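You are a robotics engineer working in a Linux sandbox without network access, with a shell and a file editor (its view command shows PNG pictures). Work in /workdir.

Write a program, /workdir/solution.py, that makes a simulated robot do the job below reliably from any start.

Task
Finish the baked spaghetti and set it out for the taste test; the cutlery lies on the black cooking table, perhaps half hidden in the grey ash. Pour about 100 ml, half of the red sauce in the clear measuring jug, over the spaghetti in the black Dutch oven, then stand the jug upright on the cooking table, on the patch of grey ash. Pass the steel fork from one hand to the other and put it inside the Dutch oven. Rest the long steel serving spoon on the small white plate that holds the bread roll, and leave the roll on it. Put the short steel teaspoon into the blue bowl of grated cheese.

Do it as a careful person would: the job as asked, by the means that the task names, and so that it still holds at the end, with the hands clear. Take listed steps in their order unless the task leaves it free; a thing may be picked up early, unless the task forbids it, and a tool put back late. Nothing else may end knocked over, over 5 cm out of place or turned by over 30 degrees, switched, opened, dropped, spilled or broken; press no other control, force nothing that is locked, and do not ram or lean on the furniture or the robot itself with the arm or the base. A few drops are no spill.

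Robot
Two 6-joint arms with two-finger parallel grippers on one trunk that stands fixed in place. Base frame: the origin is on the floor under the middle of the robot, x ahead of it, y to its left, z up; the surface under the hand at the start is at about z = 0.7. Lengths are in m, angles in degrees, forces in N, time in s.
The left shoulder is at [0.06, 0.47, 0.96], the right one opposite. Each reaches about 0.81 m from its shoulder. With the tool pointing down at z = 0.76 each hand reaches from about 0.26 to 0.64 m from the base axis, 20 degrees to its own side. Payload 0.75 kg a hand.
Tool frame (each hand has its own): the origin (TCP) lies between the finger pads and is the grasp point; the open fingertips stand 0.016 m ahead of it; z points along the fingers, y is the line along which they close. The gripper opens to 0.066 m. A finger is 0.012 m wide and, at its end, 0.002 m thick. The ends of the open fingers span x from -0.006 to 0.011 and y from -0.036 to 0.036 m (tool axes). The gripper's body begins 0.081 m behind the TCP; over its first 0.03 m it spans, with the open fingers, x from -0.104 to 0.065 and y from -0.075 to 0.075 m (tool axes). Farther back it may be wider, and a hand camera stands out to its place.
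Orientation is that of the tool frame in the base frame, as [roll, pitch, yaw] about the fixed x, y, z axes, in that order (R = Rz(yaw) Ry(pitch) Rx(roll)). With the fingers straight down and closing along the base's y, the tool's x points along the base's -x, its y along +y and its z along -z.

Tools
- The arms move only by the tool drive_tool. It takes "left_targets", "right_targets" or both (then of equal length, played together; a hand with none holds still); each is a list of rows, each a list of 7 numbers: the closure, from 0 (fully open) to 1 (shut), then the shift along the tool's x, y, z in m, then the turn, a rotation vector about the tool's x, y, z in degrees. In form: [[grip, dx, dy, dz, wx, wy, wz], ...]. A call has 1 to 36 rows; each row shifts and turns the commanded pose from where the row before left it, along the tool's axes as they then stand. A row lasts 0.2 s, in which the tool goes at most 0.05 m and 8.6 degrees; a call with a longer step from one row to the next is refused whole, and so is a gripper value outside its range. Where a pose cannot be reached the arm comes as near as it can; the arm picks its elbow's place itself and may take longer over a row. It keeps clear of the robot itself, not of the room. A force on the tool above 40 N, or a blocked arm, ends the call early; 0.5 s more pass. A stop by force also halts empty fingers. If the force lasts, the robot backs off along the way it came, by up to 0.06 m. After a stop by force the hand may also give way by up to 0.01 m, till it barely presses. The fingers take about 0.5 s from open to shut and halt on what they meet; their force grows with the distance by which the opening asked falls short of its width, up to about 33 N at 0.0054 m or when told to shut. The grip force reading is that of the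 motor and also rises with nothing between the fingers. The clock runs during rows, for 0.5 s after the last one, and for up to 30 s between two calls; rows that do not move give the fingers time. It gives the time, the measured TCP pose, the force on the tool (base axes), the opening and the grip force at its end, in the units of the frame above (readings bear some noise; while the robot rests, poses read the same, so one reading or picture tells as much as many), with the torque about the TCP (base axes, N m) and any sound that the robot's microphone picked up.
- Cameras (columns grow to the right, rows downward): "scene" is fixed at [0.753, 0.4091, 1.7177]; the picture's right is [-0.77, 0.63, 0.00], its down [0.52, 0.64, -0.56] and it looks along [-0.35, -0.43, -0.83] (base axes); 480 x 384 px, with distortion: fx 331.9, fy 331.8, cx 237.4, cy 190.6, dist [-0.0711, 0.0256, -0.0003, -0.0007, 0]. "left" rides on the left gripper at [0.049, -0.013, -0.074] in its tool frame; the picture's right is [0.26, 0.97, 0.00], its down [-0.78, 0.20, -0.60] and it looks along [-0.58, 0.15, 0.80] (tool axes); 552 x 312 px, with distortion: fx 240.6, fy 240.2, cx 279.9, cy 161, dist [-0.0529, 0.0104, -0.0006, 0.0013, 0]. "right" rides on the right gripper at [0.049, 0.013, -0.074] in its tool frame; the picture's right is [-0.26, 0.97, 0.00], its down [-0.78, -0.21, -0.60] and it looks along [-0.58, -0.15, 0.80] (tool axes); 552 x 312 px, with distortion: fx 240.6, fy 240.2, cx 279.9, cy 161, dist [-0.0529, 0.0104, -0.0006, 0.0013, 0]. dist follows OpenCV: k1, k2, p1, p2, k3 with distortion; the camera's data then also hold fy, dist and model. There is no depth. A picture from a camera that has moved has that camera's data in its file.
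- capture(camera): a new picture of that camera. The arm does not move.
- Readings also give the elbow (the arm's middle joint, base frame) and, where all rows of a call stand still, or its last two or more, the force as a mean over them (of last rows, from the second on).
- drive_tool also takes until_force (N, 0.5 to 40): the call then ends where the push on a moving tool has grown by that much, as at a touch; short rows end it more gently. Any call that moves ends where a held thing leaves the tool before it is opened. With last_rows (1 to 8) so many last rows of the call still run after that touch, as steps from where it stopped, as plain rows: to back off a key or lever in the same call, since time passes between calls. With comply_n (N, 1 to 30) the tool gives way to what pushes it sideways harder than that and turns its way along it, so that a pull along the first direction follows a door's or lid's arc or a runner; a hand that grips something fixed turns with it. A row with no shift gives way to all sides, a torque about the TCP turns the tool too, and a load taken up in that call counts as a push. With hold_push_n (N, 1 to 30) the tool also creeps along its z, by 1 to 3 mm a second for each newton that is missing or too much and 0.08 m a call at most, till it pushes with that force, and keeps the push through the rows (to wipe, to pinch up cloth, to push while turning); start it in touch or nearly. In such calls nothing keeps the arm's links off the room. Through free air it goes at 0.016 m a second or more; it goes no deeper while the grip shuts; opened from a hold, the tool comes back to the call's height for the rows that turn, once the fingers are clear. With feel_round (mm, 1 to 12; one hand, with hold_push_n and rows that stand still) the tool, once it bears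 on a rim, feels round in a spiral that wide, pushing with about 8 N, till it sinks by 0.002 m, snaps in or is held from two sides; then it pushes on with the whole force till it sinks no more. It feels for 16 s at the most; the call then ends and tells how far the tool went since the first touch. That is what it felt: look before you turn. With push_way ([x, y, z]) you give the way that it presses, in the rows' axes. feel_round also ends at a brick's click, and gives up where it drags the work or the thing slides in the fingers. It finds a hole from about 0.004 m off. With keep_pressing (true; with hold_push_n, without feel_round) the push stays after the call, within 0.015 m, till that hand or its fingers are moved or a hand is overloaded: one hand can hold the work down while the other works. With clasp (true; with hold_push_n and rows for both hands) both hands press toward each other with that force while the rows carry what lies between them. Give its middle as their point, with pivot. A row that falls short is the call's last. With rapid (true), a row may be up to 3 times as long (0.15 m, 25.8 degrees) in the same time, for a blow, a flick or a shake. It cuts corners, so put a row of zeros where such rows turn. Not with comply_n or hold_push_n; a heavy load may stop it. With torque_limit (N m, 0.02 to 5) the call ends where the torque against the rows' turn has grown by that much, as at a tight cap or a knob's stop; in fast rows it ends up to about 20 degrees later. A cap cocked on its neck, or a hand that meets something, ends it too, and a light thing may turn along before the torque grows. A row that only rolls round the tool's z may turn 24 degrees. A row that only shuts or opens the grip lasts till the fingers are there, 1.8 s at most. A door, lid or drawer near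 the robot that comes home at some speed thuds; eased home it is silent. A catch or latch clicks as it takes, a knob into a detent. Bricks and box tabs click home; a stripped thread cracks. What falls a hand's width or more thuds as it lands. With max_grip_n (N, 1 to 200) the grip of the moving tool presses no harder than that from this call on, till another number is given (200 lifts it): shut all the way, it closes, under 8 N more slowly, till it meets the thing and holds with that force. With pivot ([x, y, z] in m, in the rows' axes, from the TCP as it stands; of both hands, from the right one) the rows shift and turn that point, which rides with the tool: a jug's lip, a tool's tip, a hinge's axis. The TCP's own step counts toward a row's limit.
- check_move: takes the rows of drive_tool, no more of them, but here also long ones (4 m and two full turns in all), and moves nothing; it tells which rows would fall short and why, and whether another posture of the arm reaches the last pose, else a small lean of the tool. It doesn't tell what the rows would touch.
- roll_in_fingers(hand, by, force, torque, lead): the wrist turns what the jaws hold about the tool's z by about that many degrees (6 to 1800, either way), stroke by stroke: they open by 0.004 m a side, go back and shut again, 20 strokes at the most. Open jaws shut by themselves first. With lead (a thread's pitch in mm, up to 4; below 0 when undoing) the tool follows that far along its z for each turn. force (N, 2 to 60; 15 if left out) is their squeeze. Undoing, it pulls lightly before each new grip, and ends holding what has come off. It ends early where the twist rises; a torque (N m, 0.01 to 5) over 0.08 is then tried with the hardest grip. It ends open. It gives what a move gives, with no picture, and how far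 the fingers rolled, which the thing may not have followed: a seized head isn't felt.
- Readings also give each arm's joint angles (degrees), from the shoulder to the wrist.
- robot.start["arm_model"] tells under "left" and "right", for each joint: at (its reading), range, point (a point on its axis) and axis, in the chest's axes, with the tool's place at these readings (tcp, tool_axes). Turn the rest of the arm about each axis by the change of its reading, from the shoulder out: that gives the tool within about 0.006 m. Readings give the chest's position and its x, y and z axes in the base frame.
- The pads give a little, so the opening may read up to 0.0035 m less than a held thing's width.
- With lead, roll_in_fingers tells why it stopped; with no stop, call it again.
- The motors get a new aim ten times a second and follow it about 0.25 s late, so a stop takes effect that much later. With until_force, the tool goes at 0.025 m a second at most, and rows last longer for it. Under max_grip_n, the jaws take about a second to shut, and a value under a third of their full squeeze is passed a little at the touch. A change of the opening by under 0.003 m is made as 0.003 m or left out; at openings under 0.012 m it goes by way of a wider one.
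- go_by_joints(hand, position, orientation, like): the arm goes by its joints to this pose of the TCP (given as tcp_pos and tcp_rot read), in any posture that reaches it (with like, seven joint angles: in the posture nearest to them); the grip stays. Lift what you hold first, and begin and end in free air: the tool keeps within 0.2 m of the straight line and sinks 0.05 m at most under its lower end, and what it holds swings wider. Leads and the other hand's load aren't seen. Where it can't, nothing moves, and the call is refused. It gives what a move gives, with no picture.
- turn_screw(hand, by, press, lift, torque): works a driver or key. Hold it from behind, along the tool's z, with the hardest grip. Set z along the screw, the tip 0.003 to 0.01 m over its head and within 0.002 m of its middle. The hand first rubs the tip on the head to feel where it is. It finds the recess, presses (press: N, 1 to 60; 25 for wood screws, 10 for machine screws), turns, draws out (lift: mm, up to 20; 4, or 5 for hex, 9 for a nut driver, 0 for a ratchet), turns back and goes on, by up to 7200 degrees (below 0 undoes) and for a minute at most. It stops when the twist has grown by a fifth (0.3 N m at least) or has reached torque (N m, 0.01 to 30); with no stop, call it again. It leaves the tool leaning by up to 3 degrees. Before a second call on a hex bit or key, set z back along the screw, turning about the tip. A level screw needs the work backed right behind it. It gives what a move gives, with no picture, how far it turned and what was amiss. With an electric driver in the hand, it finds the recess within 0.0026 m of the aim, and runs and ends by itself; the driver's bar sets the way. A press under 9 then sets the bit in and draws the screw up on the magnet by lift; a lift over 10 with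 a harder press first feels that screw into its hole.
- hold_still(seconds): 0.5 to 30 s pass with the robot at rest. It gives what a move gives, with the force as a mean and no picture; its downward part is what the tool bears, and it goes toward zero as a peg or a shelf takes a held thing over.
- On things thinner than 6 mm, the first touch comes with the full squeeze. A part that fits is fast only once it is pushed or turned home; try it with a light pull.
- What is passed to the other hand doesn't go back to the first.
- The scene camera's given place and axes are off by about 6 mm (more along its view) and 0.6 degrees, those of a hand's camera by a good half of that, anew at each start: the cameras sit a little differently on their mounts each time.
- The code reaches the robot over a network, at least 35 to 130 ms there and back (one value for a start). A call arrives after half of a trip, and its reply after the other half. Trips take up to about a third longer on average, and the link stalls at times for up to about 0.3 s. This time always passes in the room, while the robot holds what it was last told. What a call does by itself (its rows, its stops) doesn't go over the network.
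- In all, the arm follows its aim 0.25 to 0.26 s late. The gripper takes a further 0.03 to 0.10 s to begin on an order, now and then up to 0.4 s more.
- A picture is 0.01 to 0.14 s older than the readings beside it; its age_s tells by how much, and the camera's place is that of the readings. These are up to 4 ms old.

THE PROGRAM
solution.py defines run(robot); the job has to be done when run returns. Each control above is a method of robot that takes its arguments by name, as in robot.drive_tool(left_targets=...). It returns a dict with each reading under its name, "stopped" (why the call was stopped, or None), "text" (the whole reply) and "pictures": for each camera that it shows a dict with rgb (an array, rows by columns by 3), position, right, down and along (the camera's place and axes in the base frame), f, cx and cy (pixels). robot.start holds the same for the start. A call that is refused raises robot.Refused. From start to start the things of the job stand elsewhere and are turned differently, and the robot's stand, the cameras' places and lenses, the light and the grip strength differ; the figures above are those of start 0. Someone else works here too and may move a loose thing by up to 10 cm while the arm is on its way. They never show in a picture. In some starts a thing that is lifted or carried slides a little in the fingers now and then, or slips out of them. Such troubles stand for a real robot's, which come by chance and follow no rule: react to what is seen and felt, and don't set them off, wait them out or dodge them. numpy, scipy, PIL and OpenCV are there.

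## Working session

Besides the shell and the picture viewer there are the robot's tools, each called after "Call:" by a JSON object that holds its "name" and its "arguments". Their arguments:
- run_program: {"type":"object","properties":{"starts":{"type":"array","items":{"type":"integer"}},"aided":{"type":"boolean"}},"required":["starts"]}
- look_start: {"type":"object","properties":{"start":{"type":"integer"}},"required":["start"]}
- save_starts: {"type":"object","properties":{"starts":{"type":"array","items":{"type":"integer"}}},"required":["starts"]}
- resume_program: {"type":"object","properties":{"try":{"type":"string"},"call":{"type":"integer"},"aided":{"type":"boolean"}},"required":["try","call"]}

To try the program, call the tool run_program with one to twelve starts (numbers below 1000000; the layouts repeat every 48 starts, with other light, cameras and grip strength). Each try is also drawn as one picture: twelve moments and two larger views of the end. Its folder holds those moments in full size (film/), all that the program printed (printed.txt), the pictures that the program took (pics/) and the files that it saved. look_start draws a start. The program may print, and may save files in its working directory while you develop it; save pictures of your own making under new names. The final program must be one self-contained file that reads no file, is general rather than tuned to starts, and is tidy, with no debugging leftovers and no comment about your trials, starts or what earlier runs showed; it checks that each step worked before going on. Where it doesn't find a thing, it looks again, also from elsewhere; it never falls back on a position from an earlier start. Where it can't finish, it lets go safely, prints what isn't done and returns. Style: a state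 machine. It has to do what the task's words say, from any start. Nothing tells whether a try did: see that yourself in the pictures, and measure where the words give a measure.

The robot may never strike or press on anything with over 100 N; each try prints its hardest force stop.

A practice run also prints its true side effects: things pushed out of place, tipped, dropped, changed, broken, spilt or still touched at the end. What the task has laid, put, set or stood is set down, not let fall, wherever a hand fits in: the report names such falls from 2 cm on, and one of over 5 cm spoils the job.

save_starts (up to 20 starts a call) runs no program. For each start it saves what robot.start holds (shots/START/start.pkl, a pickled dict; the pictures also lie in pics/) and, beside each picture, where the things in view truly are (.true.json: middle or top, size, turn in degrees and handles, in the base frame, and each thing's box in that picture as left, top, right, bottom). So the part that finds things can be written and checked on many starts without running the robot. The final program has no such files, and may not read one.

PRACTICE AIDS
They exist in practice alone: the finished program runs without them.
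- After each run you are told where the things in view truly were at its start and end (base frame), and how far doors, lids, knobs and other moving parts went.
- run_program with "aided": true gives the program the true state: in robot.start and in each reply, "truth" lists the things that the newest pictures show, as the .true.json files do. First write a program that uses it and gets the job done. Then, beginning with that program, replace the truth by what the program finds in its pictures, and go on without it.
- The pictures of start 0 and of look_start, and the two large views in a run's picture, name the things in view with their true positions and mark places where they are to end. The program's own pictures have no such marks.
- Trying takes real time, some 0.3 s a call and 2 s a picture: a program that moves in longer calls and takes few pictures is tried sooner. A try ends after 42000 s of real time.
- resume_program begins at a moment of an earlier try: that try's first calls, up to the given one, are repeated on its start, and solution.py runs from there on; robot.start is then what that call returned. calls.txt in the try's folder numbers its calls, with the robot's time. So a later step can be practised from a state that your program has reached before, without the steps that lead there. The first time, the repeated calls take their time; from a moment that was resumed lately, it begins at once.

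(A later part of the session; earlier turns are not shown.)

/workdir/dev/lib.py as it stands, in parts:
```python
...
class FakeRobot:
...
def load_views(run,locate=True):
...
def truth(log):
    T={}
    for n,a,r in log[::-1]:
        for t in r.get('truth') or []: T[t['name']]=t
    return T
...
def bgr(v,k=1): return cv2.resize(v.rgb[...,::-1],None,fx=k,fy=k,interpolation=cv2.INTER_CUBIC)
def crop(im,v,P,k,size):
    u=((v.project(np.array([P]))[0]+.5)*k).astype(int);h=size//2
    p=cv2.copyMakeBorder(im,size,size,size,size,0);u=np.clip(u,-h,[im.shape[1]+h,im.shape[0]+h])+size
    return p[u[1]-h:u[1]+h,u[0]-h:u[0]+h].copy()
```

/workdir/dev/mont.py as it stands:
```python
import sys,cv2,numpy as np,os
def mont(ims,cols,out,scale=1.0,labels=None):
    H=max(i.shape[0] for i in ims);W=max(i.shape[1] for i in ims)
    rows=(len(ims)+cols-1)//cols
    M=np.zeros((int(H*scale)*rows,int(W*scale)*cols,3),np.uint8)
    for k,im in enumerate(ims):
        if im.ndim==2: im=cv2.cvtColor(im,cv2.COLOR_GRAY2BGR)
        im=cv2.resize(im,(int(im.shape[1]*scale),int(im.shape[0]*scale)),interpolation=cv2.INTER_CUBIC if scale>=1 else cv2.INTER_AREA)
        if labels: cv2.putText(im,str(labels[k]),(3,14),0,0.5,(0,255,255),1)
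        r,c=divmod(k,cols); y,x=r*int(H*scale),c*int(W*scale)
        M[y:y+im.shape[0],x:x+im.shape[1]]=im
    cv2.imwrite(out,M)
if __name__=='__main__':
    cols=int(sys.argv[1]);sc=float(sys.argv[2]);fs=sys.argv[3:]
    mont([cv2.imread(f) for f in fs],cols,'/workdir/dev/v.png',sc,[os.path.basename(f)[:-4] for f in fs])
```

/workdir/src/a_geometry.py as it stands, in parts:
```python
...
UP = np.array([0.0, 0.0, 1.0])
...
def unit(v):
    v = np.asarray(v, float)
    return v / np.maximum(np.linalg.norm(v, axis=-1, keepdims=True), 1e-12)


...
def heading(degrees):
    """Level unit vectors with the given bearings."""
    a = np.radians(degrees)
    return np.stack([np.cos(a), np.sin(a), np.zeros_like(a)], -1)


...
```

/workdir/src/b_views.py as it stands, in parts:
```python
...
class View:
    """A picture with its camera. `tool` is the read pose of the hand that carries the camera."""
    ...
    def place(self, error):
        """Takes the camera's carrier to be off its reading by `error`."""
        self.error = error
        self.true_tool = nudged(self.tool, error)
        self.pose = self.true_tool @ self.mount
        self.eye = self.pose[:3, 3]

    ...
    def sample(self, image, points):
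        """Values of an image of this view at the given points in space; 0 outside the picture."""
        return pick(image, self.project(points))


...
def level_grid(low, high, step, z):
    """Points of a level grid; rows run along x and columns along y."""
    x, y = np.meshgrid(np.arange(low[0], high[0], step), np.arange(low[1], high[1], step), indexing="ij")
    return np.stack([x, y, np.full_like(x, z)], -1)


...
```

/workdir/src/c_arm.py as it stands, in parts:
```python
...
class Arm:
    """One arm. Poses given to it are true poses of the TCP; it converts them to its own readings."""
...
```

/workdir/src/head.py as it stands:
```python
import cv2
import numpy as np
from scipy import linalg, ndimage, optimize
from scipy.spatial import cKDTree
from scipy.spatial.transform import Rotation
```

Call:
{"name": "run_program", "arguments": {"starts": [8,12,13,17,19,23,28,31,33,39,45,47], "aided": true}}

```text
start 8: the program ran to its end; ended at 98 s after 33 calls; force stops 0; side effects: none; picture: runs/008_start8/film.png
truly, at the start (base frame, m): measuring jug middle [0.379, -0.01, 0.772], turned -78.0 degrees; dutch oven middle [0.498, -0.37, 0.777], turned -4.0 degrees; cooking table coal spot top [0.5, 0.13, 0.7], turned -90.0 degrees; fork middle [0.419, 0.325, 0.711], turned 14.0 degrees; serving spoon middle [0.428, 0.14, 0.711], turned 176.0 degrees; bread plate middle [0.58, -0.05, 0.71], turned -90.0 degrees; teaspoon middle [0.386, 0.244, 0.707], turned -9.0 degrees; parmesan bowl middle [0.601, 0.32, 0.728], turned 176.0 degrees; wire bail middle [0.507, -0.275, 0.835], turned to -0.0 degrees (shut 0.0, open 90.0); baked spaghetti serving middle [0.45, -0.269, 0.769]; cheesy meatball middle [0.364, -0.353, 0.799]; baked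 spaghetti serving middle [0.409, -0.303, 0.767]; baked spaghetti serving middle [0.503, -0.261, 0.768]; baked spaghetti serving middle [0.387, -0.357, 0.769]; cheesy meatball middle [0.562, -0.261, 0.79]; plain meatball middle [0.362, -0.385, 0.791]
truly, at the end (base frame, m): measuring jug middle [0.379, -0.01, 0.772], turned -78.0 degrees; dutch oven middle [0.498, -0.37, 0.777], turned -4.0 degrees; cooking table coal spot top [0.5, 0.13, 0.7], turned -90.0 degrees; fork middle [0.419, 0.325, 0.711], turned 14.0 degrees; serving spoon middle [0.428, 0.14, 0.711], turned 176.0 degrees; bread plate middle [0.58, -0.05, 0.71], turned -90.0 degrees; teaspoon middle [0.386, 0.244, 0.707], turned -9.0 degrees; parmesan bowl middle [0.601, 0.32, 0.728], turned 176.0 degrees; wire bail middle [0.507, -0.275, 0.835], turned to -0.0 degrees (shut 0.0, open 90.0); cheesy meatball middle [0.562, -0.261, 0.79]; baked spaghetti serving middle [0.503, -0.261, 0.768]; baked spaghetti serving middle [0.45, -0.269, 0.769]; baked spaghetti serving middle [0.479, -0.33, 0.77]; baked spaghetti serving middle [0.564, -0.282, 0.763]; cheesy meatball middle [0.364, -0.353, 0.799]; baked spaghetti serving middle [0.409, -0.303, 0.767]
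truly, parts that move: wire bail turns from 0 (shut) to 90 (open) degrees: -0 at the start, -0 to -0 on the way, -0 at the end
True True
l True l True l True l True l True l True l True l True r True r True r True r False r False

start 12: the program ran to its end; ended at 81 s after 32 calls; force stops 0; side effects: none; picture: runs/008_start12/film.png
truly, at the start (base frame, m): measuring jug middle [0.365, -0.03, 0.772], turned 180.0 degrees; dutch oven middle [0.497, -0.31, 0.777], turned -95.0 degrees; cooking table coal spot top [0.5, 0.18, 0.7], turned -90.0 degrees; fork middle [0.504, 0.309, 0.711], turned 82.0 degrees; serving spoon middle [0.46, 0.11, 0.711], turned 0.0 degrees; bread plate middle [0.58, 0.0, 0.71], turned -90.0 degrees; teaspoon middle [0.406, 0.219, 0.707], turned -50.0 degrees; parmesan bowl middle [0.599, 0.261, 0.728], turned 2.0 degrees; cheesy meatball middle [0.418, -0.204, 0.792]; cheesy meatball middle [0.451, -0.193, 0.801]; plain meatball middle [0.484, -0.174, 0.791]; cheesy meatball middle [0.368, -0.311, 0.786]; baked spaghetti serving middle [0.415, -0.238, 0.765]; cheesy meatball middle [0.517, -0.177, 0.799]; baked spaghetti serving middle [0.461, -0.201, 0.768]; baked spaghetti serving middle [0.39, -0.304, 0.768]
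truly, at the end (base frame, m): measuring jug middle [0.365, -0.03, 0.772], turned 180.0 degrees; dutch oven middle [0.497, -0.31, 0.777], turned -95.0 degrees; cooking table coal spot top [0.5, 0.18, 0.7], turned -90.0 degrees; fork middle [0.504, 0.309, 0.711], turned 82.0 degrees; serving spoon middle [0.46, 0.11, 0.711], turned 0.0 degrees; bread plate middle [0.58, 0.0, 0.71], turned -90.0 degrees; teaspoon middle [0.406, 0.219, 0.707], turned -50.0 degrees; parmesan bowl middle [0.599, 0.261, 0.728], turned 2.0 degrees; cheesy meatball middle [0.517, -0.177, 0.799]; cheesy meatball middle [0.451, -0.193, 0.801]; plain meatball middle [0.484, -0.174, 0.791]; wire bail middle [0.592, -0.321, 0.835], turned to -0.0 degrees (shut 0.0, open 90.0); cheesy meatball middle [0.418, -0.204, 0.792]; baked spaghetti serving middle [0.513, -0.199, 0.769]; baked spaghetti serving middle [0.461, -0.201, 0.768]; baked spaghetti serving middle [0.479, -0.269, 0.771]
truly, parts that move: wire bail turns from 0 (shut) to 90 (open) degrees: -0 at the start, -0 to -0 on the way, -0 at the end
True True
l True l True l True l True l True l True l True l True r True r True r True r True r True

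start 13: the program ran to its end; ended at 83 s after 33 calls; force stops 0; side effects: none; picture: runs/008_start13/film.png
truly, at the start (base frame, m): measuring jug middle [0.275, -0.004, 0.772], turned 79.0 degrees; dutch oven middle [0.39, -0.323, 0.777], turned -83.0 degrees; cooking table coal spot top [0.4, 0.18, 0.7], turned -90.0 degrees; fork middle [0.31, 0.341, 0.711], turned -162.0 degrees; serving spoon middle [0.322, 0.164, 0.711], turned -176.0 degrees; bread plate middle [0.48, 0.0, 0.71], turned -90.0 degrees; teaspoon middle [0.274, 0.248, 0.707], turned 14.0 degrees; parmesan bowl middle [0.542, 0.242, 0.728], turned -113.0 degrees; cheesy meatball middle [0.381, -0.188, 0.799]; plain meatball middle [0.349, -0.193, 0.791]; cheesy meatball middle [0.32, -0.219, 0.801]; cheesy meatball middle [0.291, -0.236, 0.792]; baked spaghetti serving middle [0.382, -0.211, 0.769]; baked spaghetti serving middle [0.332, -0.224, 0.768]; baked spaghetti serving middle [0.439, -0.223, 0.767]; baked spaghetti serving middle [0.294, -0.27, 0.765]
truly, at the end (base frame, m): measuring jug middle [0.275, -0.004, 0.772], turned 79.0 degrees; dutch oven middle [0.39, -0.323, 0.777], turned -83.0 degrees; cooking table coal spot top [0.4, 0.18, 0.7], turned -90.0 degrees; fork middle [0.31, 0.341, 0.711], turned -162.0 degrees; serving spoon middle [0.322, 0.164, 0.711], turned -176.0 degrees; bread plate middle [0.48, 0.0, 0.71], turned -90.0 degrees; teaspoon middle [0.274, 0.248, 0.707], turned 14.0 degrees; parmesan bowl middle [0.542, 0.242, 0.728], turned -113.0 degrees; cheesy meatball middle [0.381, -0.188, 0.799]; wire bail middle [0.485, -0.314, 0.835], turned to -0.0 degrees (shut 0.0, open 90.0); cheesy meatball middle [0.32, -0.219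, 0.801]; plain meatball middle [0.349, -0.193, 0.791]; cheesy meatball middle [0.291, -0.236, 0.792]; baked spaghetti serving middle [0.382, -0.211, 0.769]; baked spaghetti serving middle [0.439, -0.223, 0.767]; baked spaghetti serving middle [0.332, -0.224, 0.768]
truly, parts that move: wire bail turns from 0 (shut) to 90 (open) degrees: -0 at the start, -0 to -0 on the way, -0 at the end
True True
l True l True l True l True l True l True l True l True r True r True r True r False r False

start 17: the program ran to its end; ended at 82 s after 34 calls; force stops 0; side effects: none; picture: runs/008_start17/film.png
truly, at the start (base frame, m): measuring jug middle [0.274, -0.026, 0.772], turned -147.0 degrees; dutch oven middle [0.377, -0.38, 0.777], turned 91.0 degrees; cooking table coal spot top [0.4, 0.18, 0.7], turned -90.0 degrees; fork middle [0.398, 0.312, 0.711], turned 95.0 degrees; serving spoon middle [0.455, 0.157, 0.711], turned 4.0 degrees; bread plate middle [0.48, 0.0, 0.71], turned -90.0 degrees; teaspoon middle [0.246, 0.289, 0.707], turned -114.0 degrees; parmesan bowl middle [0.514, 0.314, 0.728], turned -2.0 degrees; plain meatball middle [0.379, -0.257, 0.787]; baked spaghetti serving middle [0.351, -0.275, 0.765]; cheesy meatball middle [0.442, -0.282, 0.787]; bread roll middle [0.48, 0.0, 0.73]; cheesy meatball middle [0.263, -0.325, 0.79]; baked spaghetti serving middle [0.438, -0.293, 0.766]; wire bail middle [0.282, -0.378, 0.835], turned to -0.0 degrees (shut 0.0, open 90.0); baked spaghetti serving middle [0.284, -0.322, 0.763]
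truly, at the end (base frame, m): measuring jug middle [0.274, -0.026, 0.772], turned -147.0 degrees; dutch oven middle [0.377, -0.38, 0.777], turned 91.0 degrees; cooking table coal spot top [0.4, 0.18, 0.7], turned -90.0 degrees; fork middle [0.398, 0.312, 0.711], turned 95.0 degrees; serving spoon middle [0.455, 0.157, 0.711], turned 4.0 degrees; bread plate middle [0.48, 0.0, 0.71], turned -90.0 degrees; teaspoon middle [0.246, 0.289, 0.707], turned -114.0 degrees; parmesan bowl middle [0.514, 0.314, 0.728], turned -2.0 degrees; wire bail middle [0.282, -0.378, 0.835], turned to -0.0 degrees (shut 0.0, open 90.0); cheesy meatball middle [0.371, -0.515, 0.799]; plain meatball middle [0.403, -0.514, 0.791]; cheesy meatball middle [0.435, -0.491, 0.801]; baked spaghetti serving middle [0.318, -0.474, 0.767]; baked spaghetti serving middle [0.28, -0.436, 0.769]; baked spaghetti serving middle [0.373, -0.492, 0.769]; baked spaghetti serving middle [0.338, -0.403, 0.77]
truly, parts that move: wire bail turns from 0 (shut) to 90 (open) degrees: -0 at the start, -0 to -0 on the way, -0 at the end
True True
l True l True l True l True l True l True l True l True r True r True r True r False r False

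start 19: the program ran to its end; ended at 77 s after 32 calls; force stops 0; side effects: none; picture: runs/008_start19/film.png
truly, at the start (base frame, m): measuring jug middle [0.339, 0.044, 0.772], turned 6.0 degrees; dutch oven middle [0.426, -0.289, 0.777], turned 94.0 degrees; cooking table coal spot top [0.45, 0.23, 0.7], turned -90.0 degrees; fork middle [0.35, 0.434, 0.711], turned 165.0 degrees; serving spoon middle [0.439, 0.208, 0.711], turned 163.0 degrees; bread plate middle [0.53, 0.05, 0.71], turned -90.0 degrees; teaspoon middle [0.404, 0.334, 0.707], turned 0.0 degrees; parmesan bowl middle [0.573, 0.359, 0.728], turned -112.0 degrees; cheesy meatball middle [0.308, -0.241, 0.79]; plain meatball middle [0.421, -0.166, 0.787]; wire bail middle [0.331, -0.293, 0.835], turned to -0.0 degrees (shut 0.0, open 90.0); baked spaghetti serving middle [0.393, -0.186, 0.765]; baked spaghetti serving middle [0.329, -0.236, 0.763]; cheesy meatball middle [0.485, -0.188, 0.787]; baked spaghetti serving middle [0.403, -0.247, 0.767]; baked spaghetti serving middle [0.317, -0.299, 0.768]
truly, at the end (base frame, m): measuring jug middle [0.339, 0.044, 0.772], turned 6.0 degrees; dutch oven middle [0.426, -0.289, 0.777], turned 94.0 degrees; cooking table coal spot top [0.45, 0.23, 0.7], turned -90.0 degrees; fork middle [0.35, 0.434, 0.711], turned 165.0 degrees; serving spoon middle [0.439, 0.208, 0.711], turned 163.0 degrees; bread plate middle [0.53, 0.05, 0.71], turned -90.0 degrees; teaspoon middle [0.404, 0.334, 0.707], turned 0.0 degrees; parmesan bowl middle [0.573, 0.359, 0.728], turned -112.0 degrees; cheesy meatball middle [0.428, -0.424, 0.799]; cheesy meatball middle [0.49, -0.396, 0.801]; wire bail middle [0.331, -0.293, 0.835], turned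 to -0.0 degrees (shut 0.0, open 90.0); plain meatball middle [0.461, -0.421, 0.791]; cheesy meatball middle [0.521, -0.38, 0.792]; baked spaghetti serving middle [0.428, -0.401, 0.769]; baked spaghetti serving middle [0.373, -0.386, 0.767]; baked spaghetti serving middle [0.479, -0.391, 0.768]
truly, parts that move: wire bail turns from 0 (shut) to 90 (open) degrees: -0 at the start, -0 to -0 on the way, -0 at the end
True True
l True l True l True l True l True l True l True l True r True r True r True r False r True

start 23: the program ran to its end; ended at 79 s after 32 calls; force stops 0; side effects: none; picture: runs/008_start23/film.png
truly, at the start (base frame, m): measuring jug middle [0.365, -0.08, 0.772], turned 180.0 degrees; dutch oven middle [0.517, -0.354, 0.777], turned 94.0 degrees; cooking table coal spot top [0.5, 0.13, 0.7], turned -90.0 degrees; fork middle [0.369, 0.249, 0.711], turned -122.0 degrees; serving spoon middle [0.46, 0.06, 0.711], turned 0.0 degrees; bread plate middle [0.58, -0.05, 0.71], turned -90.0 degrees; teaspoon middle [0.419, 0.12, 0.707], turned 3.0 degrees; parmesan bowl middle [0.617, 0.226, 0.728], turned 8.0 degrees; wire bail middle [0.422, -0.358, 0.835], turned to -0.0 degrees (shut 0.0, open 90.0); cheesy meatball middle [0.399, -0.306, 0.79]; plain meatball middle [0.512, -0.231, 0.787]; baked spaghetti serving middle [0.42, -0.301, 0.763]; baked spaghetti serving middle [0.484, -0.251, 0.765]; baked spaghetti serving middle [0.408, -0.364, 0.768]; baked spaghetti serving middle [0.494, -0.312, 0.767]; cheesy meatball middle [0.576, -0.253, 0.787]
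truly, at the end (base frame, m): measuring jug middle [0.365, -0.08, 0.772], turned 180.0 degrees; dutch oven middle [0.517, -0.354, 0.777], turned 94.0 degrees; cooking table coal spot top [0.5, 0.13, 0.7], turned -90.0 degrees; fork middle [0.369, 0.249, 0.711], turned -122.0 degrees; serving spoon middle [0.46, 0.06, 0.711], turned 0.0 degrees; bread plate middle [0.58, -0.05, 0.71], turned -90.0 degrees; teaspoon middle [0.419, 0.12, 0.707], turned 3.0 degrees; parmesan bowl middle [0.617, 0.226, 0.728], turned 8.0 degrees; cheesy meatball middle [0.519, -0.489, 0.799]; cheesy meatball middle [0.581, -0.462, 0.801]; plain meatball middle [0.551, -0.486, 0.791]; wire bail middle [0.422, -0.358, 0.835], turned to -0.0 degrees (shut 0.0, open 90.0); cheesy meatball middle [0.612, -0.446, 0.792]; baked spaghetti serving middle [0.519, -0.466, 0.769]; baked spaghetti serving middle [0.463, -0.451, 0.767]; baked spaghetti serving middle [0.57, -0.456, 0.768]
truly, parts that move: wire bail turns from 0 (shut) to 90 (open) degrees: -0 at the start, -0 to -0 on the way, -0 at the end
True True
l True l True l True l True l True l True l True l True r True r True r True r True r True

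start 28: the program ran to its end; ended at 84 s after 32 calls; force stops 0; side effects: none; picture: runs/008_start28/film.png
truly, at the start (base frame, m): measuring jug middle [0.365, -0.08, 0.772], turned 180.0 degrees; dutch oven middle [0.472, -0.449, 0.777], turned -17.0 degrees; cooking table coal spot top [0.5, 0.13, 0.7], turned -90.0 degrees; fork middle [0.335, 0.266, 0.711], turned -101.0 degrees; serving spoon middle [0.566, 0.09, 0.711], turned -175.0 degrees; bread plate middle [0.58, -0.05, 0.71], turned -90.0 degrees; teaspoon middle [0.458, 0.203, 0.707], turned -154.0 degrees; parmesan bowl middle [0.644, 0.304, 0.728], turned -53.0 degrees; wire bail middle [0.502, -0.359, 0.835], turned to -0.0 degrees (shut 0.0, open 90.0); cheesy meatball middle [0.345, -0.403, 0.799]; baked spaghetti serving middle [0.448, -0.34, 0.769]; baked spaghetti serving middle [0.4, -0.364, 0.767]; plain meatball middle [0.337, -0.434, 0.791]; baked spaghetti serving middle [0.501, -0.343, 0.768]; baked spaghetti serving middle [0.367, -0.411, 0.769]; baked spaghetti serving middle [0.462, -0.405, 0.77]
truly, at the end (base frame, m): measuring jug middle [0.365, -0.08, 0.772], turned 180.0 degrees; dutch oven middle [0.472, -0.449, 0.777], turned -17.0 degrees; cooking table coal spot top [0.5, 0.13, 0.7], turned -90.0 degrees; fork middle [0.335, 0.266, 0.711], turned -101.0 degrees; serving spoon middle [0.566, 0.09, 0.711], turned -175.0 degrees; bread plate middle [0.58, -0.05, 0.71], turned -90.0 degrees; teaspoon middle [0.458, 0.203, 0.707], turned -154.0 degrees; parmesan bowl middle [0.644, 0.304, 0.728], turned -53.0 degrees; cheesy meatball middle [0.447, -0.575, 0.786]; cheesy meatball middle [0.546, -0.54, 0.787]; baked spaghetti serving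 middle [0.444, -0.553, 0.768]; cheesy meatball middle [0.353, -0.505, 0.792]; baked spaghetti serving middle [0.482, -0.493, 0.77]; cheesy meatball middle [0.349, -0.471, 0.801]; baked spaghetti serving middle [0.537, -0.533, 0.766]; wire bail middle [0.502, -0.359, 0.835], turned to -0.0 degrees (shut 0.0, open 90.0)
truly, parts that move: wire bail turns from 0 (shut) to 90 (open) degrees: -0 at the start, -0 to -0 on the way, -0 at the end
True True
l True l True l True l True l True l True l True l True r True r True r True r True r False

start 31: the program ran to its end; ended at 82 s after 32 calls; force stops 0; side effects: none; picture: runs/008_start31/film.png
truly, at the start (base frame, m): measuring jug middle [0.39, -0.008, 0.772], turned 8.0 degrees; dutch oven middle [0.505, -0.353, 0.777], turned -128.0 degrees; cooking table coal spot top [0.5, 0.18, 0.7], turned -90.0 degrees; fork middle [0.426, 0.35, 0.711], turned 171.0 degrees; serving spoon middle [0.46, 0.11, 0.711], turned 0.0 degrees; bread plate middle [0.58, 0.0, 0.71], turned -90.0 degrees; teaspoon middle [0.373, 0.237, 0.707], turned 130.0 degrees; parmesan bowl middle [0.646, 0.269, 0.728], turned 66.0 degrees; cheesy meatball middle [0.396, -0.284, 0.786]; cheesy meatball middle [0.496, -0.222, 0.792]; baked spaghetti serving middle [0.418, -0.29, 0.768]; cheesy meatball middle [0.529, -0.23, 0.801]; baked spaghetti serving middle [0.475, -0.248, 0.765]; baked spaghetti serving middle [0.534, -0.242, 0.768]; plain meatball middle [0.568, -0.232, 0.791]; cheesy meatball middle [0.393, -0.389, 0.787]
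truly, at the end (base frame, m): measuring jug middle [0.39, -0.008, 0.772], turned 8.0 degrees; dutch oven middle [0.505, -0.353, 0.777], turned -128.0 degrees; cooking table coal spot top [0.5, 0.18, 0.7], turned -90.0 degrees; fork middle [0.426, 0.35, 0.711], turned 171.0 degrees; serving spoon middle [0.46, 0.11, 0.711], turned 0.0 degrees; bread plate middle [0.58, 0.0, 0.71], turned -90.0 degrees; teaspoon middle [0.373, 0.237, 0.707], turned 130.0 degrees; parmesan bowl middle [0.646, 0.269, 0.728], turned 66.0 degrees; cheesy meatball middle [0.529, -0.23, 0.801]; cheesy meatball middle [0.496, -0.222, 0.792]; plain meatball middle [0.568, -0.232, 0.791]; cheesy meatball middle [0.594, -0.252, 0.799]; baked spaghetti serving middle [0.475, -0.248, 0.765]; baked spaghetti serving middle [0.534, -0.242, 0.768]; cheesy meatball middle [0.396, -0.284, 0.786]; baked spaghetti serving middle [0.512, -0.309, 0.771]
truly, parts that move: wire bail turns from 0 (shut) to 90 (open) degrees: -0 at the start, -0 to -0 on the way, -0 at the end
True True
l True l True l True l True l True l True l True l True r True r True r True r False r False

start 33: the program ran to its end; ended at 92 s after 34 calls; force stops 0; side effects: none; picture: runs/008_start33/film.png
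truly, at the start (base frame, m): measuring jug middle [0.372, 0.006, 0.772], turned 102.0 degrees; dutch oven middle [0.488, -0.37, 0.777], turned -84.0 degrees; cooking table coal spot top [0.5, 0.18, 0.7], turned -90.0 degrees; fork middle [0.395, 0.39, 0.711], turned -172.0 degrees; serving spoon middle [0.448, 0.17, 0.711], turned -9.0 degrees; bread plate middle [0.58, 0.0, 0.71], turned -90.0 degrees; teaspoon middle [0.38, 0.265, 0.707], turned 0.0 degrees; parmesan bowl middle [0.628, 0.36, 0.728], turned -85.0 degrees; cheesy meatball middle [0.421, -0.264, 0.801]; plain meatball middle [0.45, -0.239, 0.791]; cheesy meatball middle [0.482, -0.235, 0.799]; cheesy meatball middle [0.391, -0.281, 0.792]; baked spaghetti serving middle [0.432, -0.269, 0.768]; baked spaghetti serving middle [0.483, -0.258, 0.769]; baked spaghetti serving middle [0.394, -0.315, 0.765]; baked spaghetti serving middle [0.462, -0.333, 0.771]
truly, at the end (base frame, m): measuring jug middle [0.372, 0.006, 0.772], turned 102.0 degrees; dutch oven middle [0.488, -0.37, 0.777], turned -84.0 degrees; cooking table coal spot top [0.5, 0.18, 0.7], turned -90.0 degrees; fork middle [0.395, 0.39, 0.711], turned -172.0 degrees; serving spoon middle [0.448, 0.17, 0.711], turned -9.0 degrees; bread plate middle [0.58, 0.0, 0.71], turned -90.0 degrees; teaspoon middle [0.38, 0.265, 0.707], turned 0.0 degrees; parmesan bowl middle [0.628, 0.36, 0.728], turned -85.0 degrees; cheesy meatball middle [0.482, -0.235, 0.799]; cheesy meatball middle [0.421, -0.264, 0.801]; wire bail middle [0.583, -0.363, 0.835], turned to -0.0 degrees (shut 0.0, open 90.0); plain meatball middle [0.45, -0.239, 0.791]; cheesy meatball middle [0.391, -0.281, 0.792]; baked spaghetti serving middle [0.483, -0.258, 0.769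]; baked spaghetti serving middle [0.539, -0.271, 0.767]; baked spaghetti serving middle [0.432, -0.269, 0.768]
truly, parts that move: wire bail turns from 0 (shut) to 90 (open) degrees: -0 at the start, -0 to -0 on the way, -0 at the end
True True
l True l True l True l True l True l True l True l True r True r True r True r False r False

start 39: the program ran to its end; ended at 83 s after 32 calls; force stops 0; side effects: none; picture: runs/008_start39/film.png
truly, at the start (base frame, m): measuring jug middle [0.365, -0.03, 0.772], turned 180.0 degrees; dutch oven middle [0.524, -0.327, 0.777], turned 88.0 degrees; cooking table coal spot top [0.5, 0.18, 0.7], turned -90.0 degrees; fork middle [0.392, 0.322, 0.711], turned -5.0 degrees; serving spoon middle [0.46, 0.11, 0.711], turned 0.0 degrees; bread plate middle [0.58, 0.0, 0.71], turned -90.0 degrees; teaspoon middle [0.363, 0.235, 0.707], turned -14.0 degrees; parmesan bowl middle [0.601, 0.212, 0.728], turned 99.0 degrees; wire bail middle [0.429, -0.321, 0.835], turned to -0.0 degrees (shut 0.0, open 90.0); cheesy meatball middle [0.412, -0.266, 0.79]; baked spaghetti serving middle [0.434, -0.264, 0.763]; plain meatball middle [0.532, -0.204, 0.787]; baked spaghetti serving middle [0.503, -0.221, 0.765]; baked spaghetti serving middle [0.414, -0.325, 0.768]; baked spaghetti serving middle [0.505, -0.283, 0.767]; baked spaghetti serving middle [0.425, -0.378, 0.769]
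truly, at the end (base frame, m): measuring jug middle [0.365, -0.03, 0.772], turned 180.0 degrees; dutch oven middle [0.524, -0.327, 0.777], turned 88.0 degrees; cooking table coal spot top [0.5, 0.18, 0.7], turned -90.0 degrees; fork middle [0.392, 0.322, 0.711], turned -5.0 degrees; serving spoon middle [0.46, 0.11, 0.711], turned 0.0 degrees; bread plate middle [0.58, 0.0, 0.71], turned -90.0 degrees; teaspoon middle [0.363, 0.235, 0.707], turned -14.0 degrees; parmesan bowl middle [0.601, 0.212, 0.728], turned 99.0 degrees; wire bail middle [0.429, -0.321, 0.835], turned to -0.0 degrees (shut 0.0, open 90.0); plain meatball middle [0.532, -0.204, 0.787]; cheesy meatball middle [0.594, -0.233, 0.787]; cheesy meatball middle [0.412, -0.266, 0.79]; baked spaghetti serving middle [0.503, -0.221, 0.765]; baked spaghetti serving middle [0.505, -0.283, 0.767]; baked spaghetti serving middle [0.589, -0.243, 0.766]; baked spaghetti serving middle [0.564, -0.307, 0.77]
truly, parts that move: wire bail turns from 0 (shut) to 90 (open) degrees: -0 at the start, -0 to -0 on the way, -0 at the end
True True
l True l True l True l True l True l True l True l True r True r True r True r False r True

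start 45: the program ran to its end; ended at 84 s after 33 calls; force stops 0; side effects: none; picture: runs/008_start45/film.png
truly, at the start (base frame, m): measuring jug middle [0.315, 0.02, 0.772], turned 180.0 degrees; dutch oven middle [0.443, -0.261, 0.777], turned -165.0 degrees; cooking table coal spot top [0.45, 0.23, 0.7], turned -90.0 degrees; fork middle [0.45, 0.419, 0.711], turned 173.0 degrees; serving spoon middle [0.41, 0.16, 0.711], turned 0.0 degrees; bread plate middle [0.53, 0.05, 0.71], turned -90.0 degrees; teaspoon middle [0.405, 0.301, 0.707], turned -58.0 degrees; parmesan bowl middle [0.534, 0.269, 0.728], turned 109.0 degrees; cheesy meatball middle [0.398, -0.14, 0.786]; cheesy meatball middle [0.332, -0.222, 0.787]; baked spaghetti serving middle [0.412, -0.158, 0.768]; baked spaghetti serving middle [0.344, -0.224, 0.766]; baked spaghetti serving middle [0.412, -0.229, 0.77]; cheesy meatball middle [0.515, -0.151, 0.792]; baked spaghetti serving middle [0.482, -0.159, 0.765]; plain meatball middle [0.323, -0.289, 0.787]
truly, at the end (base frame, m): measuring jug middle [0.315, 0.02, 0.772], turned 180.0 degrees; dutch oven middle [0.443, -0.261, 0.777], turned -165.0 degrees; cooking table coal spot top [0.45, 0.23, 0.7], turned -90.0 degrees; fork middle [0.45, 0.419, 0.711], turned 173.0 degrees; serving spoon middle [0.41, 0.16, 0.711], turned 0.0 degrees; bread plate middle [0.53, 0.05, 0.71], turned -90.0 degrees; teaspoon middle [0.405, 0.301, 0.707], turned -58.0 degrees; parmesan bowl middle [0.534, 0.269, 0.728], turned 109.0 degrees; wire bail middle [0.465, -0.354, 0.835], turned to -0.0 degrees (shut 0.0, open 90.0); cheesy meatball middle [0.536, -0.177, 0.801]; cheesy meatball middle [0.575, -0.233, 0.799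]; plain meatball middle [0.566, -0.202, 0.791]; cheesy meatball middle [0.515, -0.151, 0.792]; baked spaghetti serving middle [0.475, -0.23, 0.771]; baked spaghetti serving middle [0.474, -0.293, 0.77]; baked spaghetti serving middle [0.553, -0.237, 0.769]
truly, parts that move: wire bail turns from 0 (shut) to 90 (open) degrees: -0 at the start, -0 to -0 on the way, -0 at the end
True True
l True l True l True l True l True l True l True l True r True r True r True r False r False

start 47: the program ran to its end; ended at 83 s after 32 calls; force stops 0; side effects: none; picture: runs/008_start47/film.png
truly, at the start (base frame, m): measuring jug middle [0.315, -0.03, 0.772], turned 180.0 degrees; dutch oven middle [0.456, -0.348, 0.777], turned 12.0 degrees; cooking table coal spot top [0.45, 0.18, 0.7], turned -90.0 degrees; fork middle [0.32, 0.363, 0.711], turned -180.0 degrees; serving spoon middle [0.41, 0.11, 0.711], turned 0.0 degrees; bread plate middle [0.53, 0.0, 0.71], turned -90.0 degrees; teaspoon middle [0.356, 0.243, 0.707], turned -31.0 degrees; parmesan bowl middle [0.595, 0.245, 0.728], turned 174.0 degrees; wire bail middle [0.439, -0.254, 0.835], turned to -0.0 degrees (shut 0.0, open 90.0); baked spaghetti serving middle [0.383, -0.264, 0.769]; baked spaghetti serving middle [0.431, -0.241, 0.768]; cheesy meatball middle [0.488, -0.225, 0.79]; baked spaghetti serving middle [0.352, -0.308, 0.767]; cheesy meatball middle [0.322, -0.368, 0.799]; bread roll middle [0.53, 0.0, 0.73]; baked spaghetti serving middle [0.426, -0.314, 0.77]
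truly, at the end (base frame, m): measuring jug middle [0.315, -0.03, 0.772], turned 180.0 degrees; dutch oven middle [0.456, -0.348, 0.777], turned 12.0 degrees; cooking table coal spot top [0.45, 0.18, 0.7], turned -90.0 degrees; fork middle [0.32, 0.363, 0.711], turned -180.0 degrees; serving spoon middle [0.41, 0.11, 0.711], turned 0.0 degrees; bread plate middle [0.53, 0.0, 0.71], turned -90.0 degrees; teaspoon middle [0.356, 0.243, 0.707], turned -31.0 degrees; parmesan bowl middle [0.595, 0.245, 0.728], turned 174.0 degrees; cheesy meatball middle [0.494, -0.471, 0.786]; cheesy meatball middle [0.564, -0.393, 0.787]; baked spaghetti serving middle [0.481, -0.452, 0.768]; cheesy meatball middle [0.378, -0.454, 0.792]; cheesy meatball middle [0.358, -0.426, 0.801]; baked spaghetti serving middle [0.485, -0.382, 0.77]; baked spaghetti serving middle [0.553, -0.391, 0.766]; baked spaghetti serving middle [0.411, -0.448, 0.765]
truly, parts that move: wire bail turns from 0 (shut) to 90 (open) degrees: -0 at the start, -0 to -0 on the way, -0 at the end
True True
l True l True l True l True l True l True l True l True r True r True r True r True r False
```

```bash
cd /workdir
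cat >> dev/lib.py <<'EOF'
def cached(n):
    D=pickle.load(open(f'/workdir/dev/c_{n}.pkl','rb'));rb=FakeRobot(D['start']);arms={k:Arm(rb,k) for k in('left','right')};V=[]
    for k in arms: arms[k].error_weights=D['w'][k]
    for p,name,read,opening,err,loc in D['views']:
        a=arms.get(name)
        if a: a.read=read;a.opening=opening
        v=View(p,a);v.name=name;v.place(err);v.located=loc;V.append(v)
    return V,D['truth'],arms
SETS=[0,3,8,12,13,15,17,18,19,23,28,31,33,39,45,47]
EOF
cat > dev/cache.py <<'EOF'
from lib import *
for run in sys.argv[1:]:
    log,arms,V,M=load_views(os.path.basename(run))
    vs=[(log[v.k][2]['pictures'][v.name],v.name,v.tool,log[0][2]['left_gripper_width'],v.error,v.located) for v in V]
    n=run.split('start')[1]
    pickle.dump(dict(start=log[0][2],views=vs,truth=truth(log),w={k:a.error_weights for k,a in arms.items()}),open(f'dev/c_{n}.pkl','wb'))
    print(n,len(M.points),end='; ')
EOF
python3 dev/cache.py runs/006_start3 runs/007* runs/008*
cat > dev/t12.py <<'EOF'
from lib import *
ims=[]
for n in SETS:
    V,T,arms=cached(n);G=level_grid((.18,-.02),(.72,.54),.00125,.707)
    S=[];W=[]
    for v in V[2:8]:
        S.append(v.sample(v.rgb,G).astype(np.float32));W.append(v.sample(v.open_view,G)>.9)
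    S=np.array(S);W=np.array(W)[...,None];im=(S*W).sum(0)/np.maximum(W.sum(0),1)
    ims.append(np.clip(im[::-1,::-1,::-1]*1.2,0,255).astype(np.uint8))
mont(ims,4,'dev/v.png',1,SETS)
EOF
python3 dev/t12.py
```

```text
3 10525; 0 8563; 15 7405; 18 7638; 12 8683; 13 8283; 17 8362; 19 9267; 23 9914; 28 10178; 31 7645; 33 9781; 39 9988; 45 9098; 47 9255; 8 11777; 
```

View /workdir/dev/v.png

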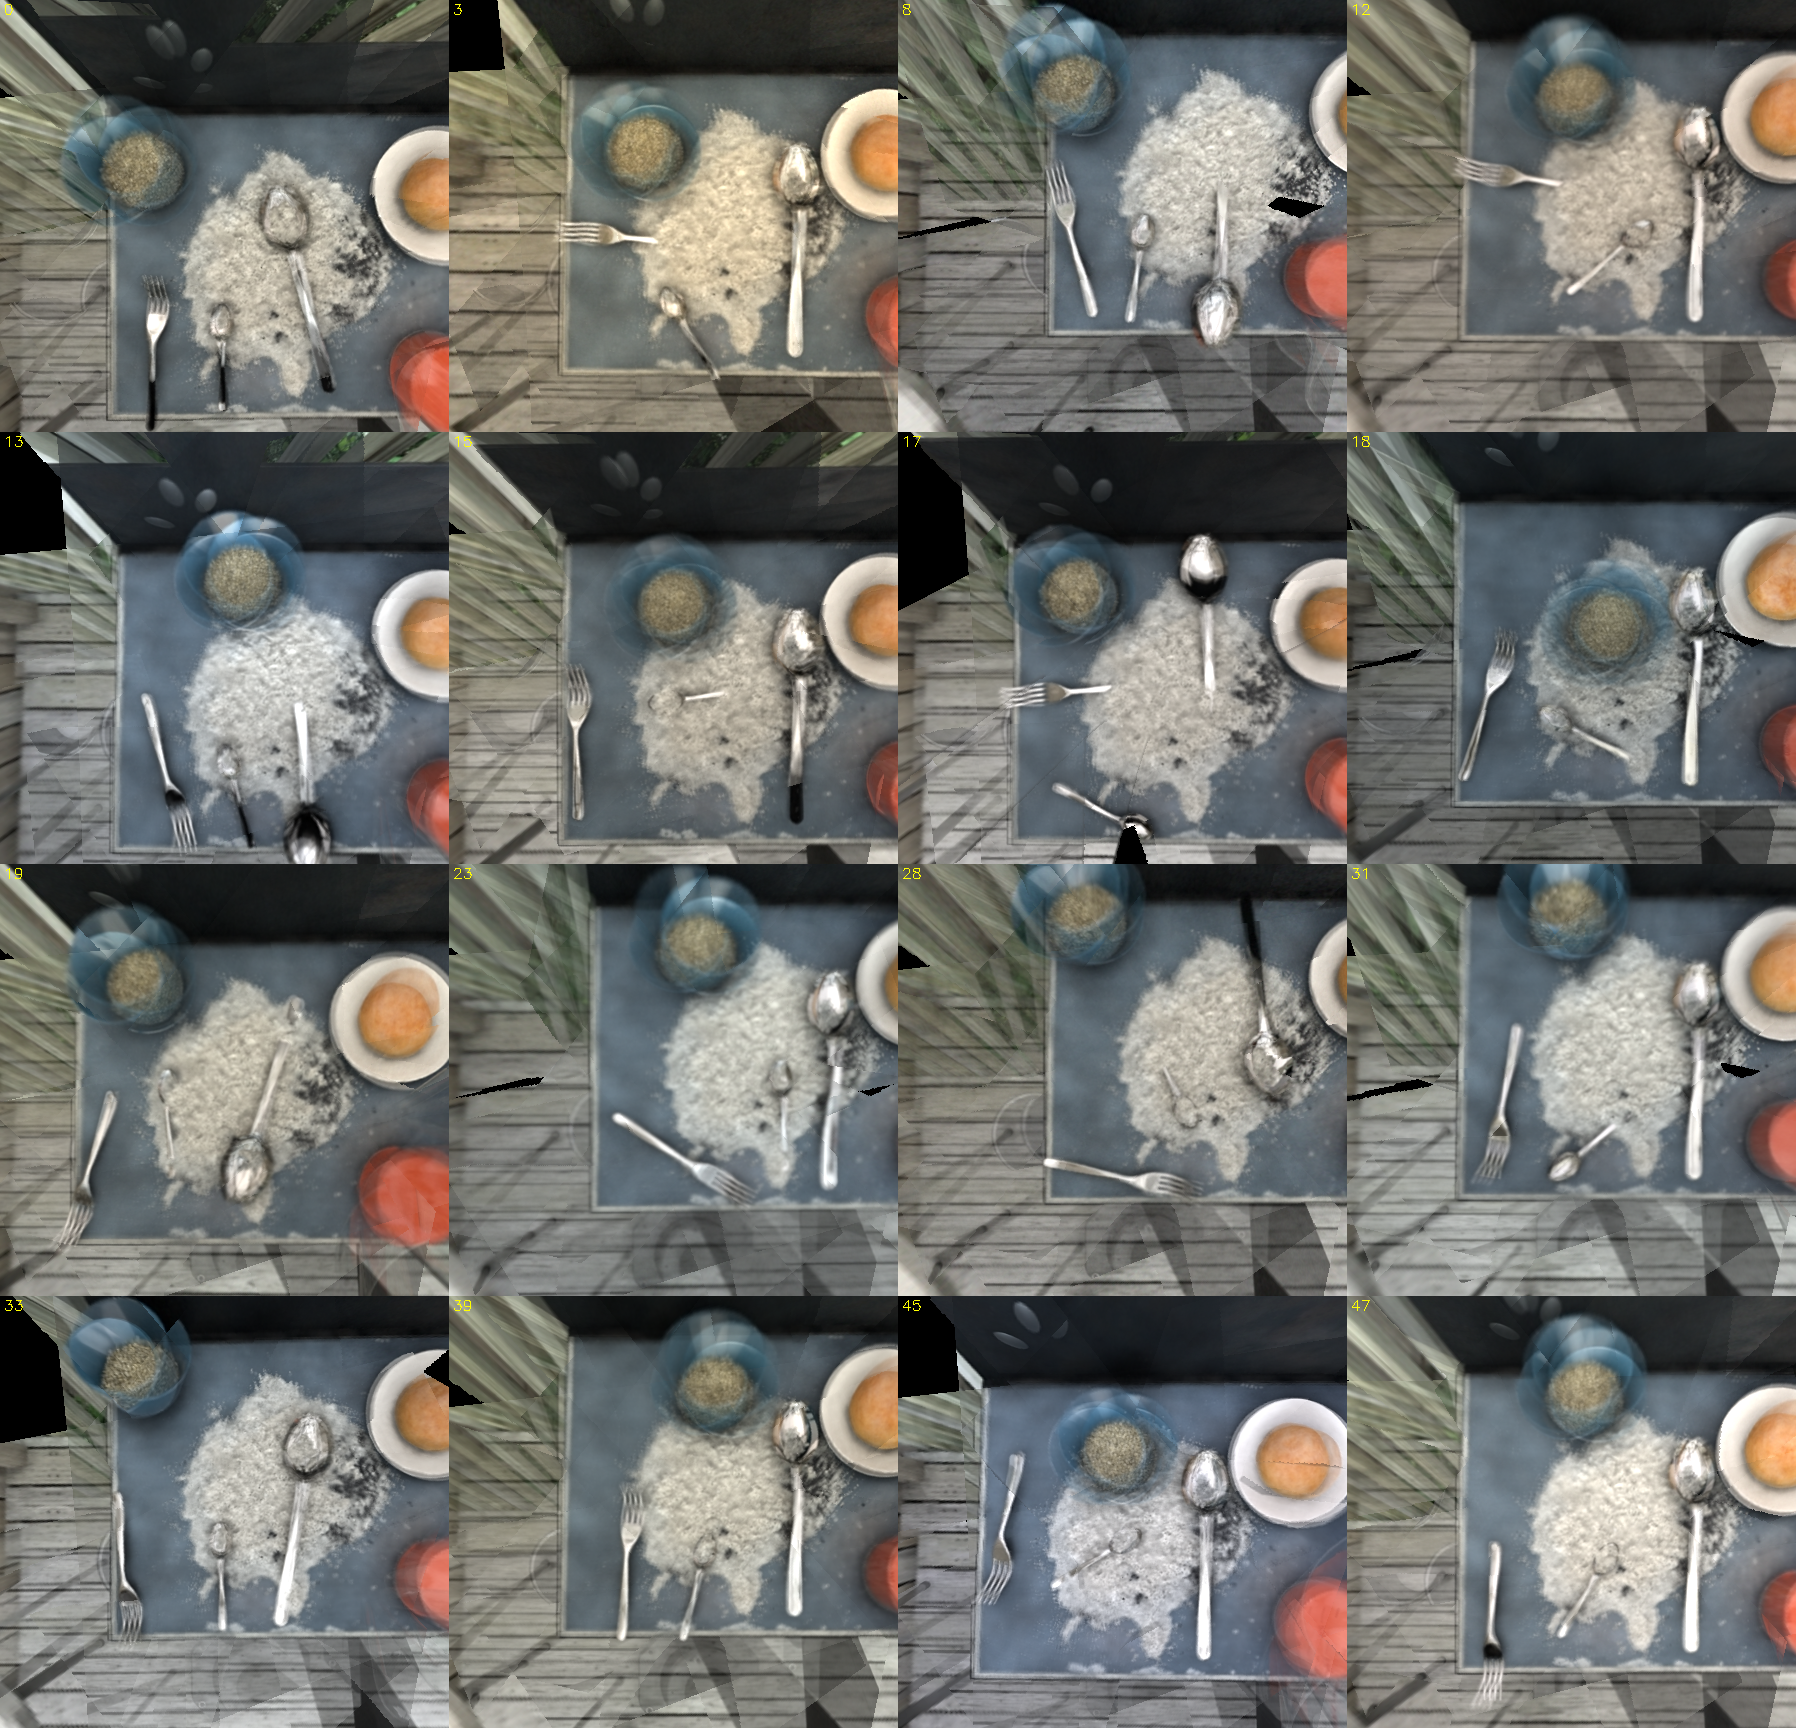

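```bash
cd /workdir && cat > dev/t13.py <<'EOF'
from lib import *
np.set_printoptions(precision=2)
R={}
for n in SETS:
    V,T,arms=cached(n)
    j=T['measuring jug'];c=np.array(j['centre']);h=unit((np.array(j['handles'][0])-c)*[1,1,0]);ax=(c-.015*h)*[1,1,0]
    sp=np.array(T['cooking table coal spot']['top']);pl=np.array(T['bread plate']['centre'])*[1,1,0];bw=np.array(T['parmesan bowl']['centre'])*[1,1,0];ov=np.array(T['dutch oven']['centre'])*[1,1,0]
    H=heading(np.arange(0,360,20))
    P=dict(sauce=ax+H*.025+UP*.734,roll=pl+H*.015+UP*.745,plate=pl+H*.064+UP*.716,bowl=bw+H*.046+UP*.748,cheese=bw+H*.015+UP*.73,ash=sp+[0,.03,0.005]+H*.04,table=sp+[0.03,.17,0]+H*.02,food=ov+H*.06+UP*.8)
    for v in V[1:]:
        for k,p in P.items():
            ok=v.sample(v.open_view,p)>.9
            if ok.mean()>.8 and unit(v.eye-p[0])[2]>.75 and v.arm:
                c=np.median(v.sample(v.rgb,p)[ok],0)+6.;R.setdefault(k,[]).append([np.log(c[0]/c[1]),np.log(c[1]/c[2]),c.max()])
for k,x in R.items():
    x=np.array(x);print(k,len(x),*np.percentile(x,[2,10,50,90,98],axis=0).T)
ims=[]
for n in (0,13,19,31,45,15):
    V,T,arms=cached(n);c=np.array(T['measuring jug']['centre'])
    for v in V[8:13]: ims.append(crop(bgr(v,1.2),v,c+[0,0,.02],1.2,340))
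mont(ims,5,'dev/v.png')
EOF
python3 dev/t13.py
```

```text
bowl 18 [-0.36 -0.29 -0.23 -0.17 -0.13] [-0.16 -0.1  -0.    0.06  0.15] [74.84 76.9  87.25 94.2  99.31]
cheese 34 [0.01 0.02 0.05 0.11 0.13] [0.13 0.15 0.2  0.28 0.34] [103.62 107.8  121.5  141.   148.04]
ash 88 [-0.02 -0.    0.02  0.06  0.08] [-0.02  0.02  0.06  0.1   0.18] [ 94.22 139.15 166.   189.15 203.41]
roll 18 [0.26 0.27 0.32 0.36 0.38] [0.2  0.24 0.35 0.4  0.44] [171.34 173.4  185.   204.55 221.33]
table 42 [-0.17 -0.15 -0.13 -0.1  -0.07] [-0.12 -0.11 -0.08 -0.04  0.05] [ 83.69  87.55  98.   106.9  122.04]
sauce 72 [0.46 0.53 0.59 0.69 0.75] [0.04 0.09 0.17 0.23 0.28] [148.71 156.95 184.75 215.9  226.27]
food 32 [-0.02  0.    0.03  0.07  0.08] [0.   0.03 0.08 0.12 0.13] [209.8  223.05 249.75 260.   260.38]
plate 5 [0.01 0.02 0.05 0.13 0.15] [-0.    0.02  0.08  0.15  0.15] [188.7  189.5  197.   216.2  224.84]
```

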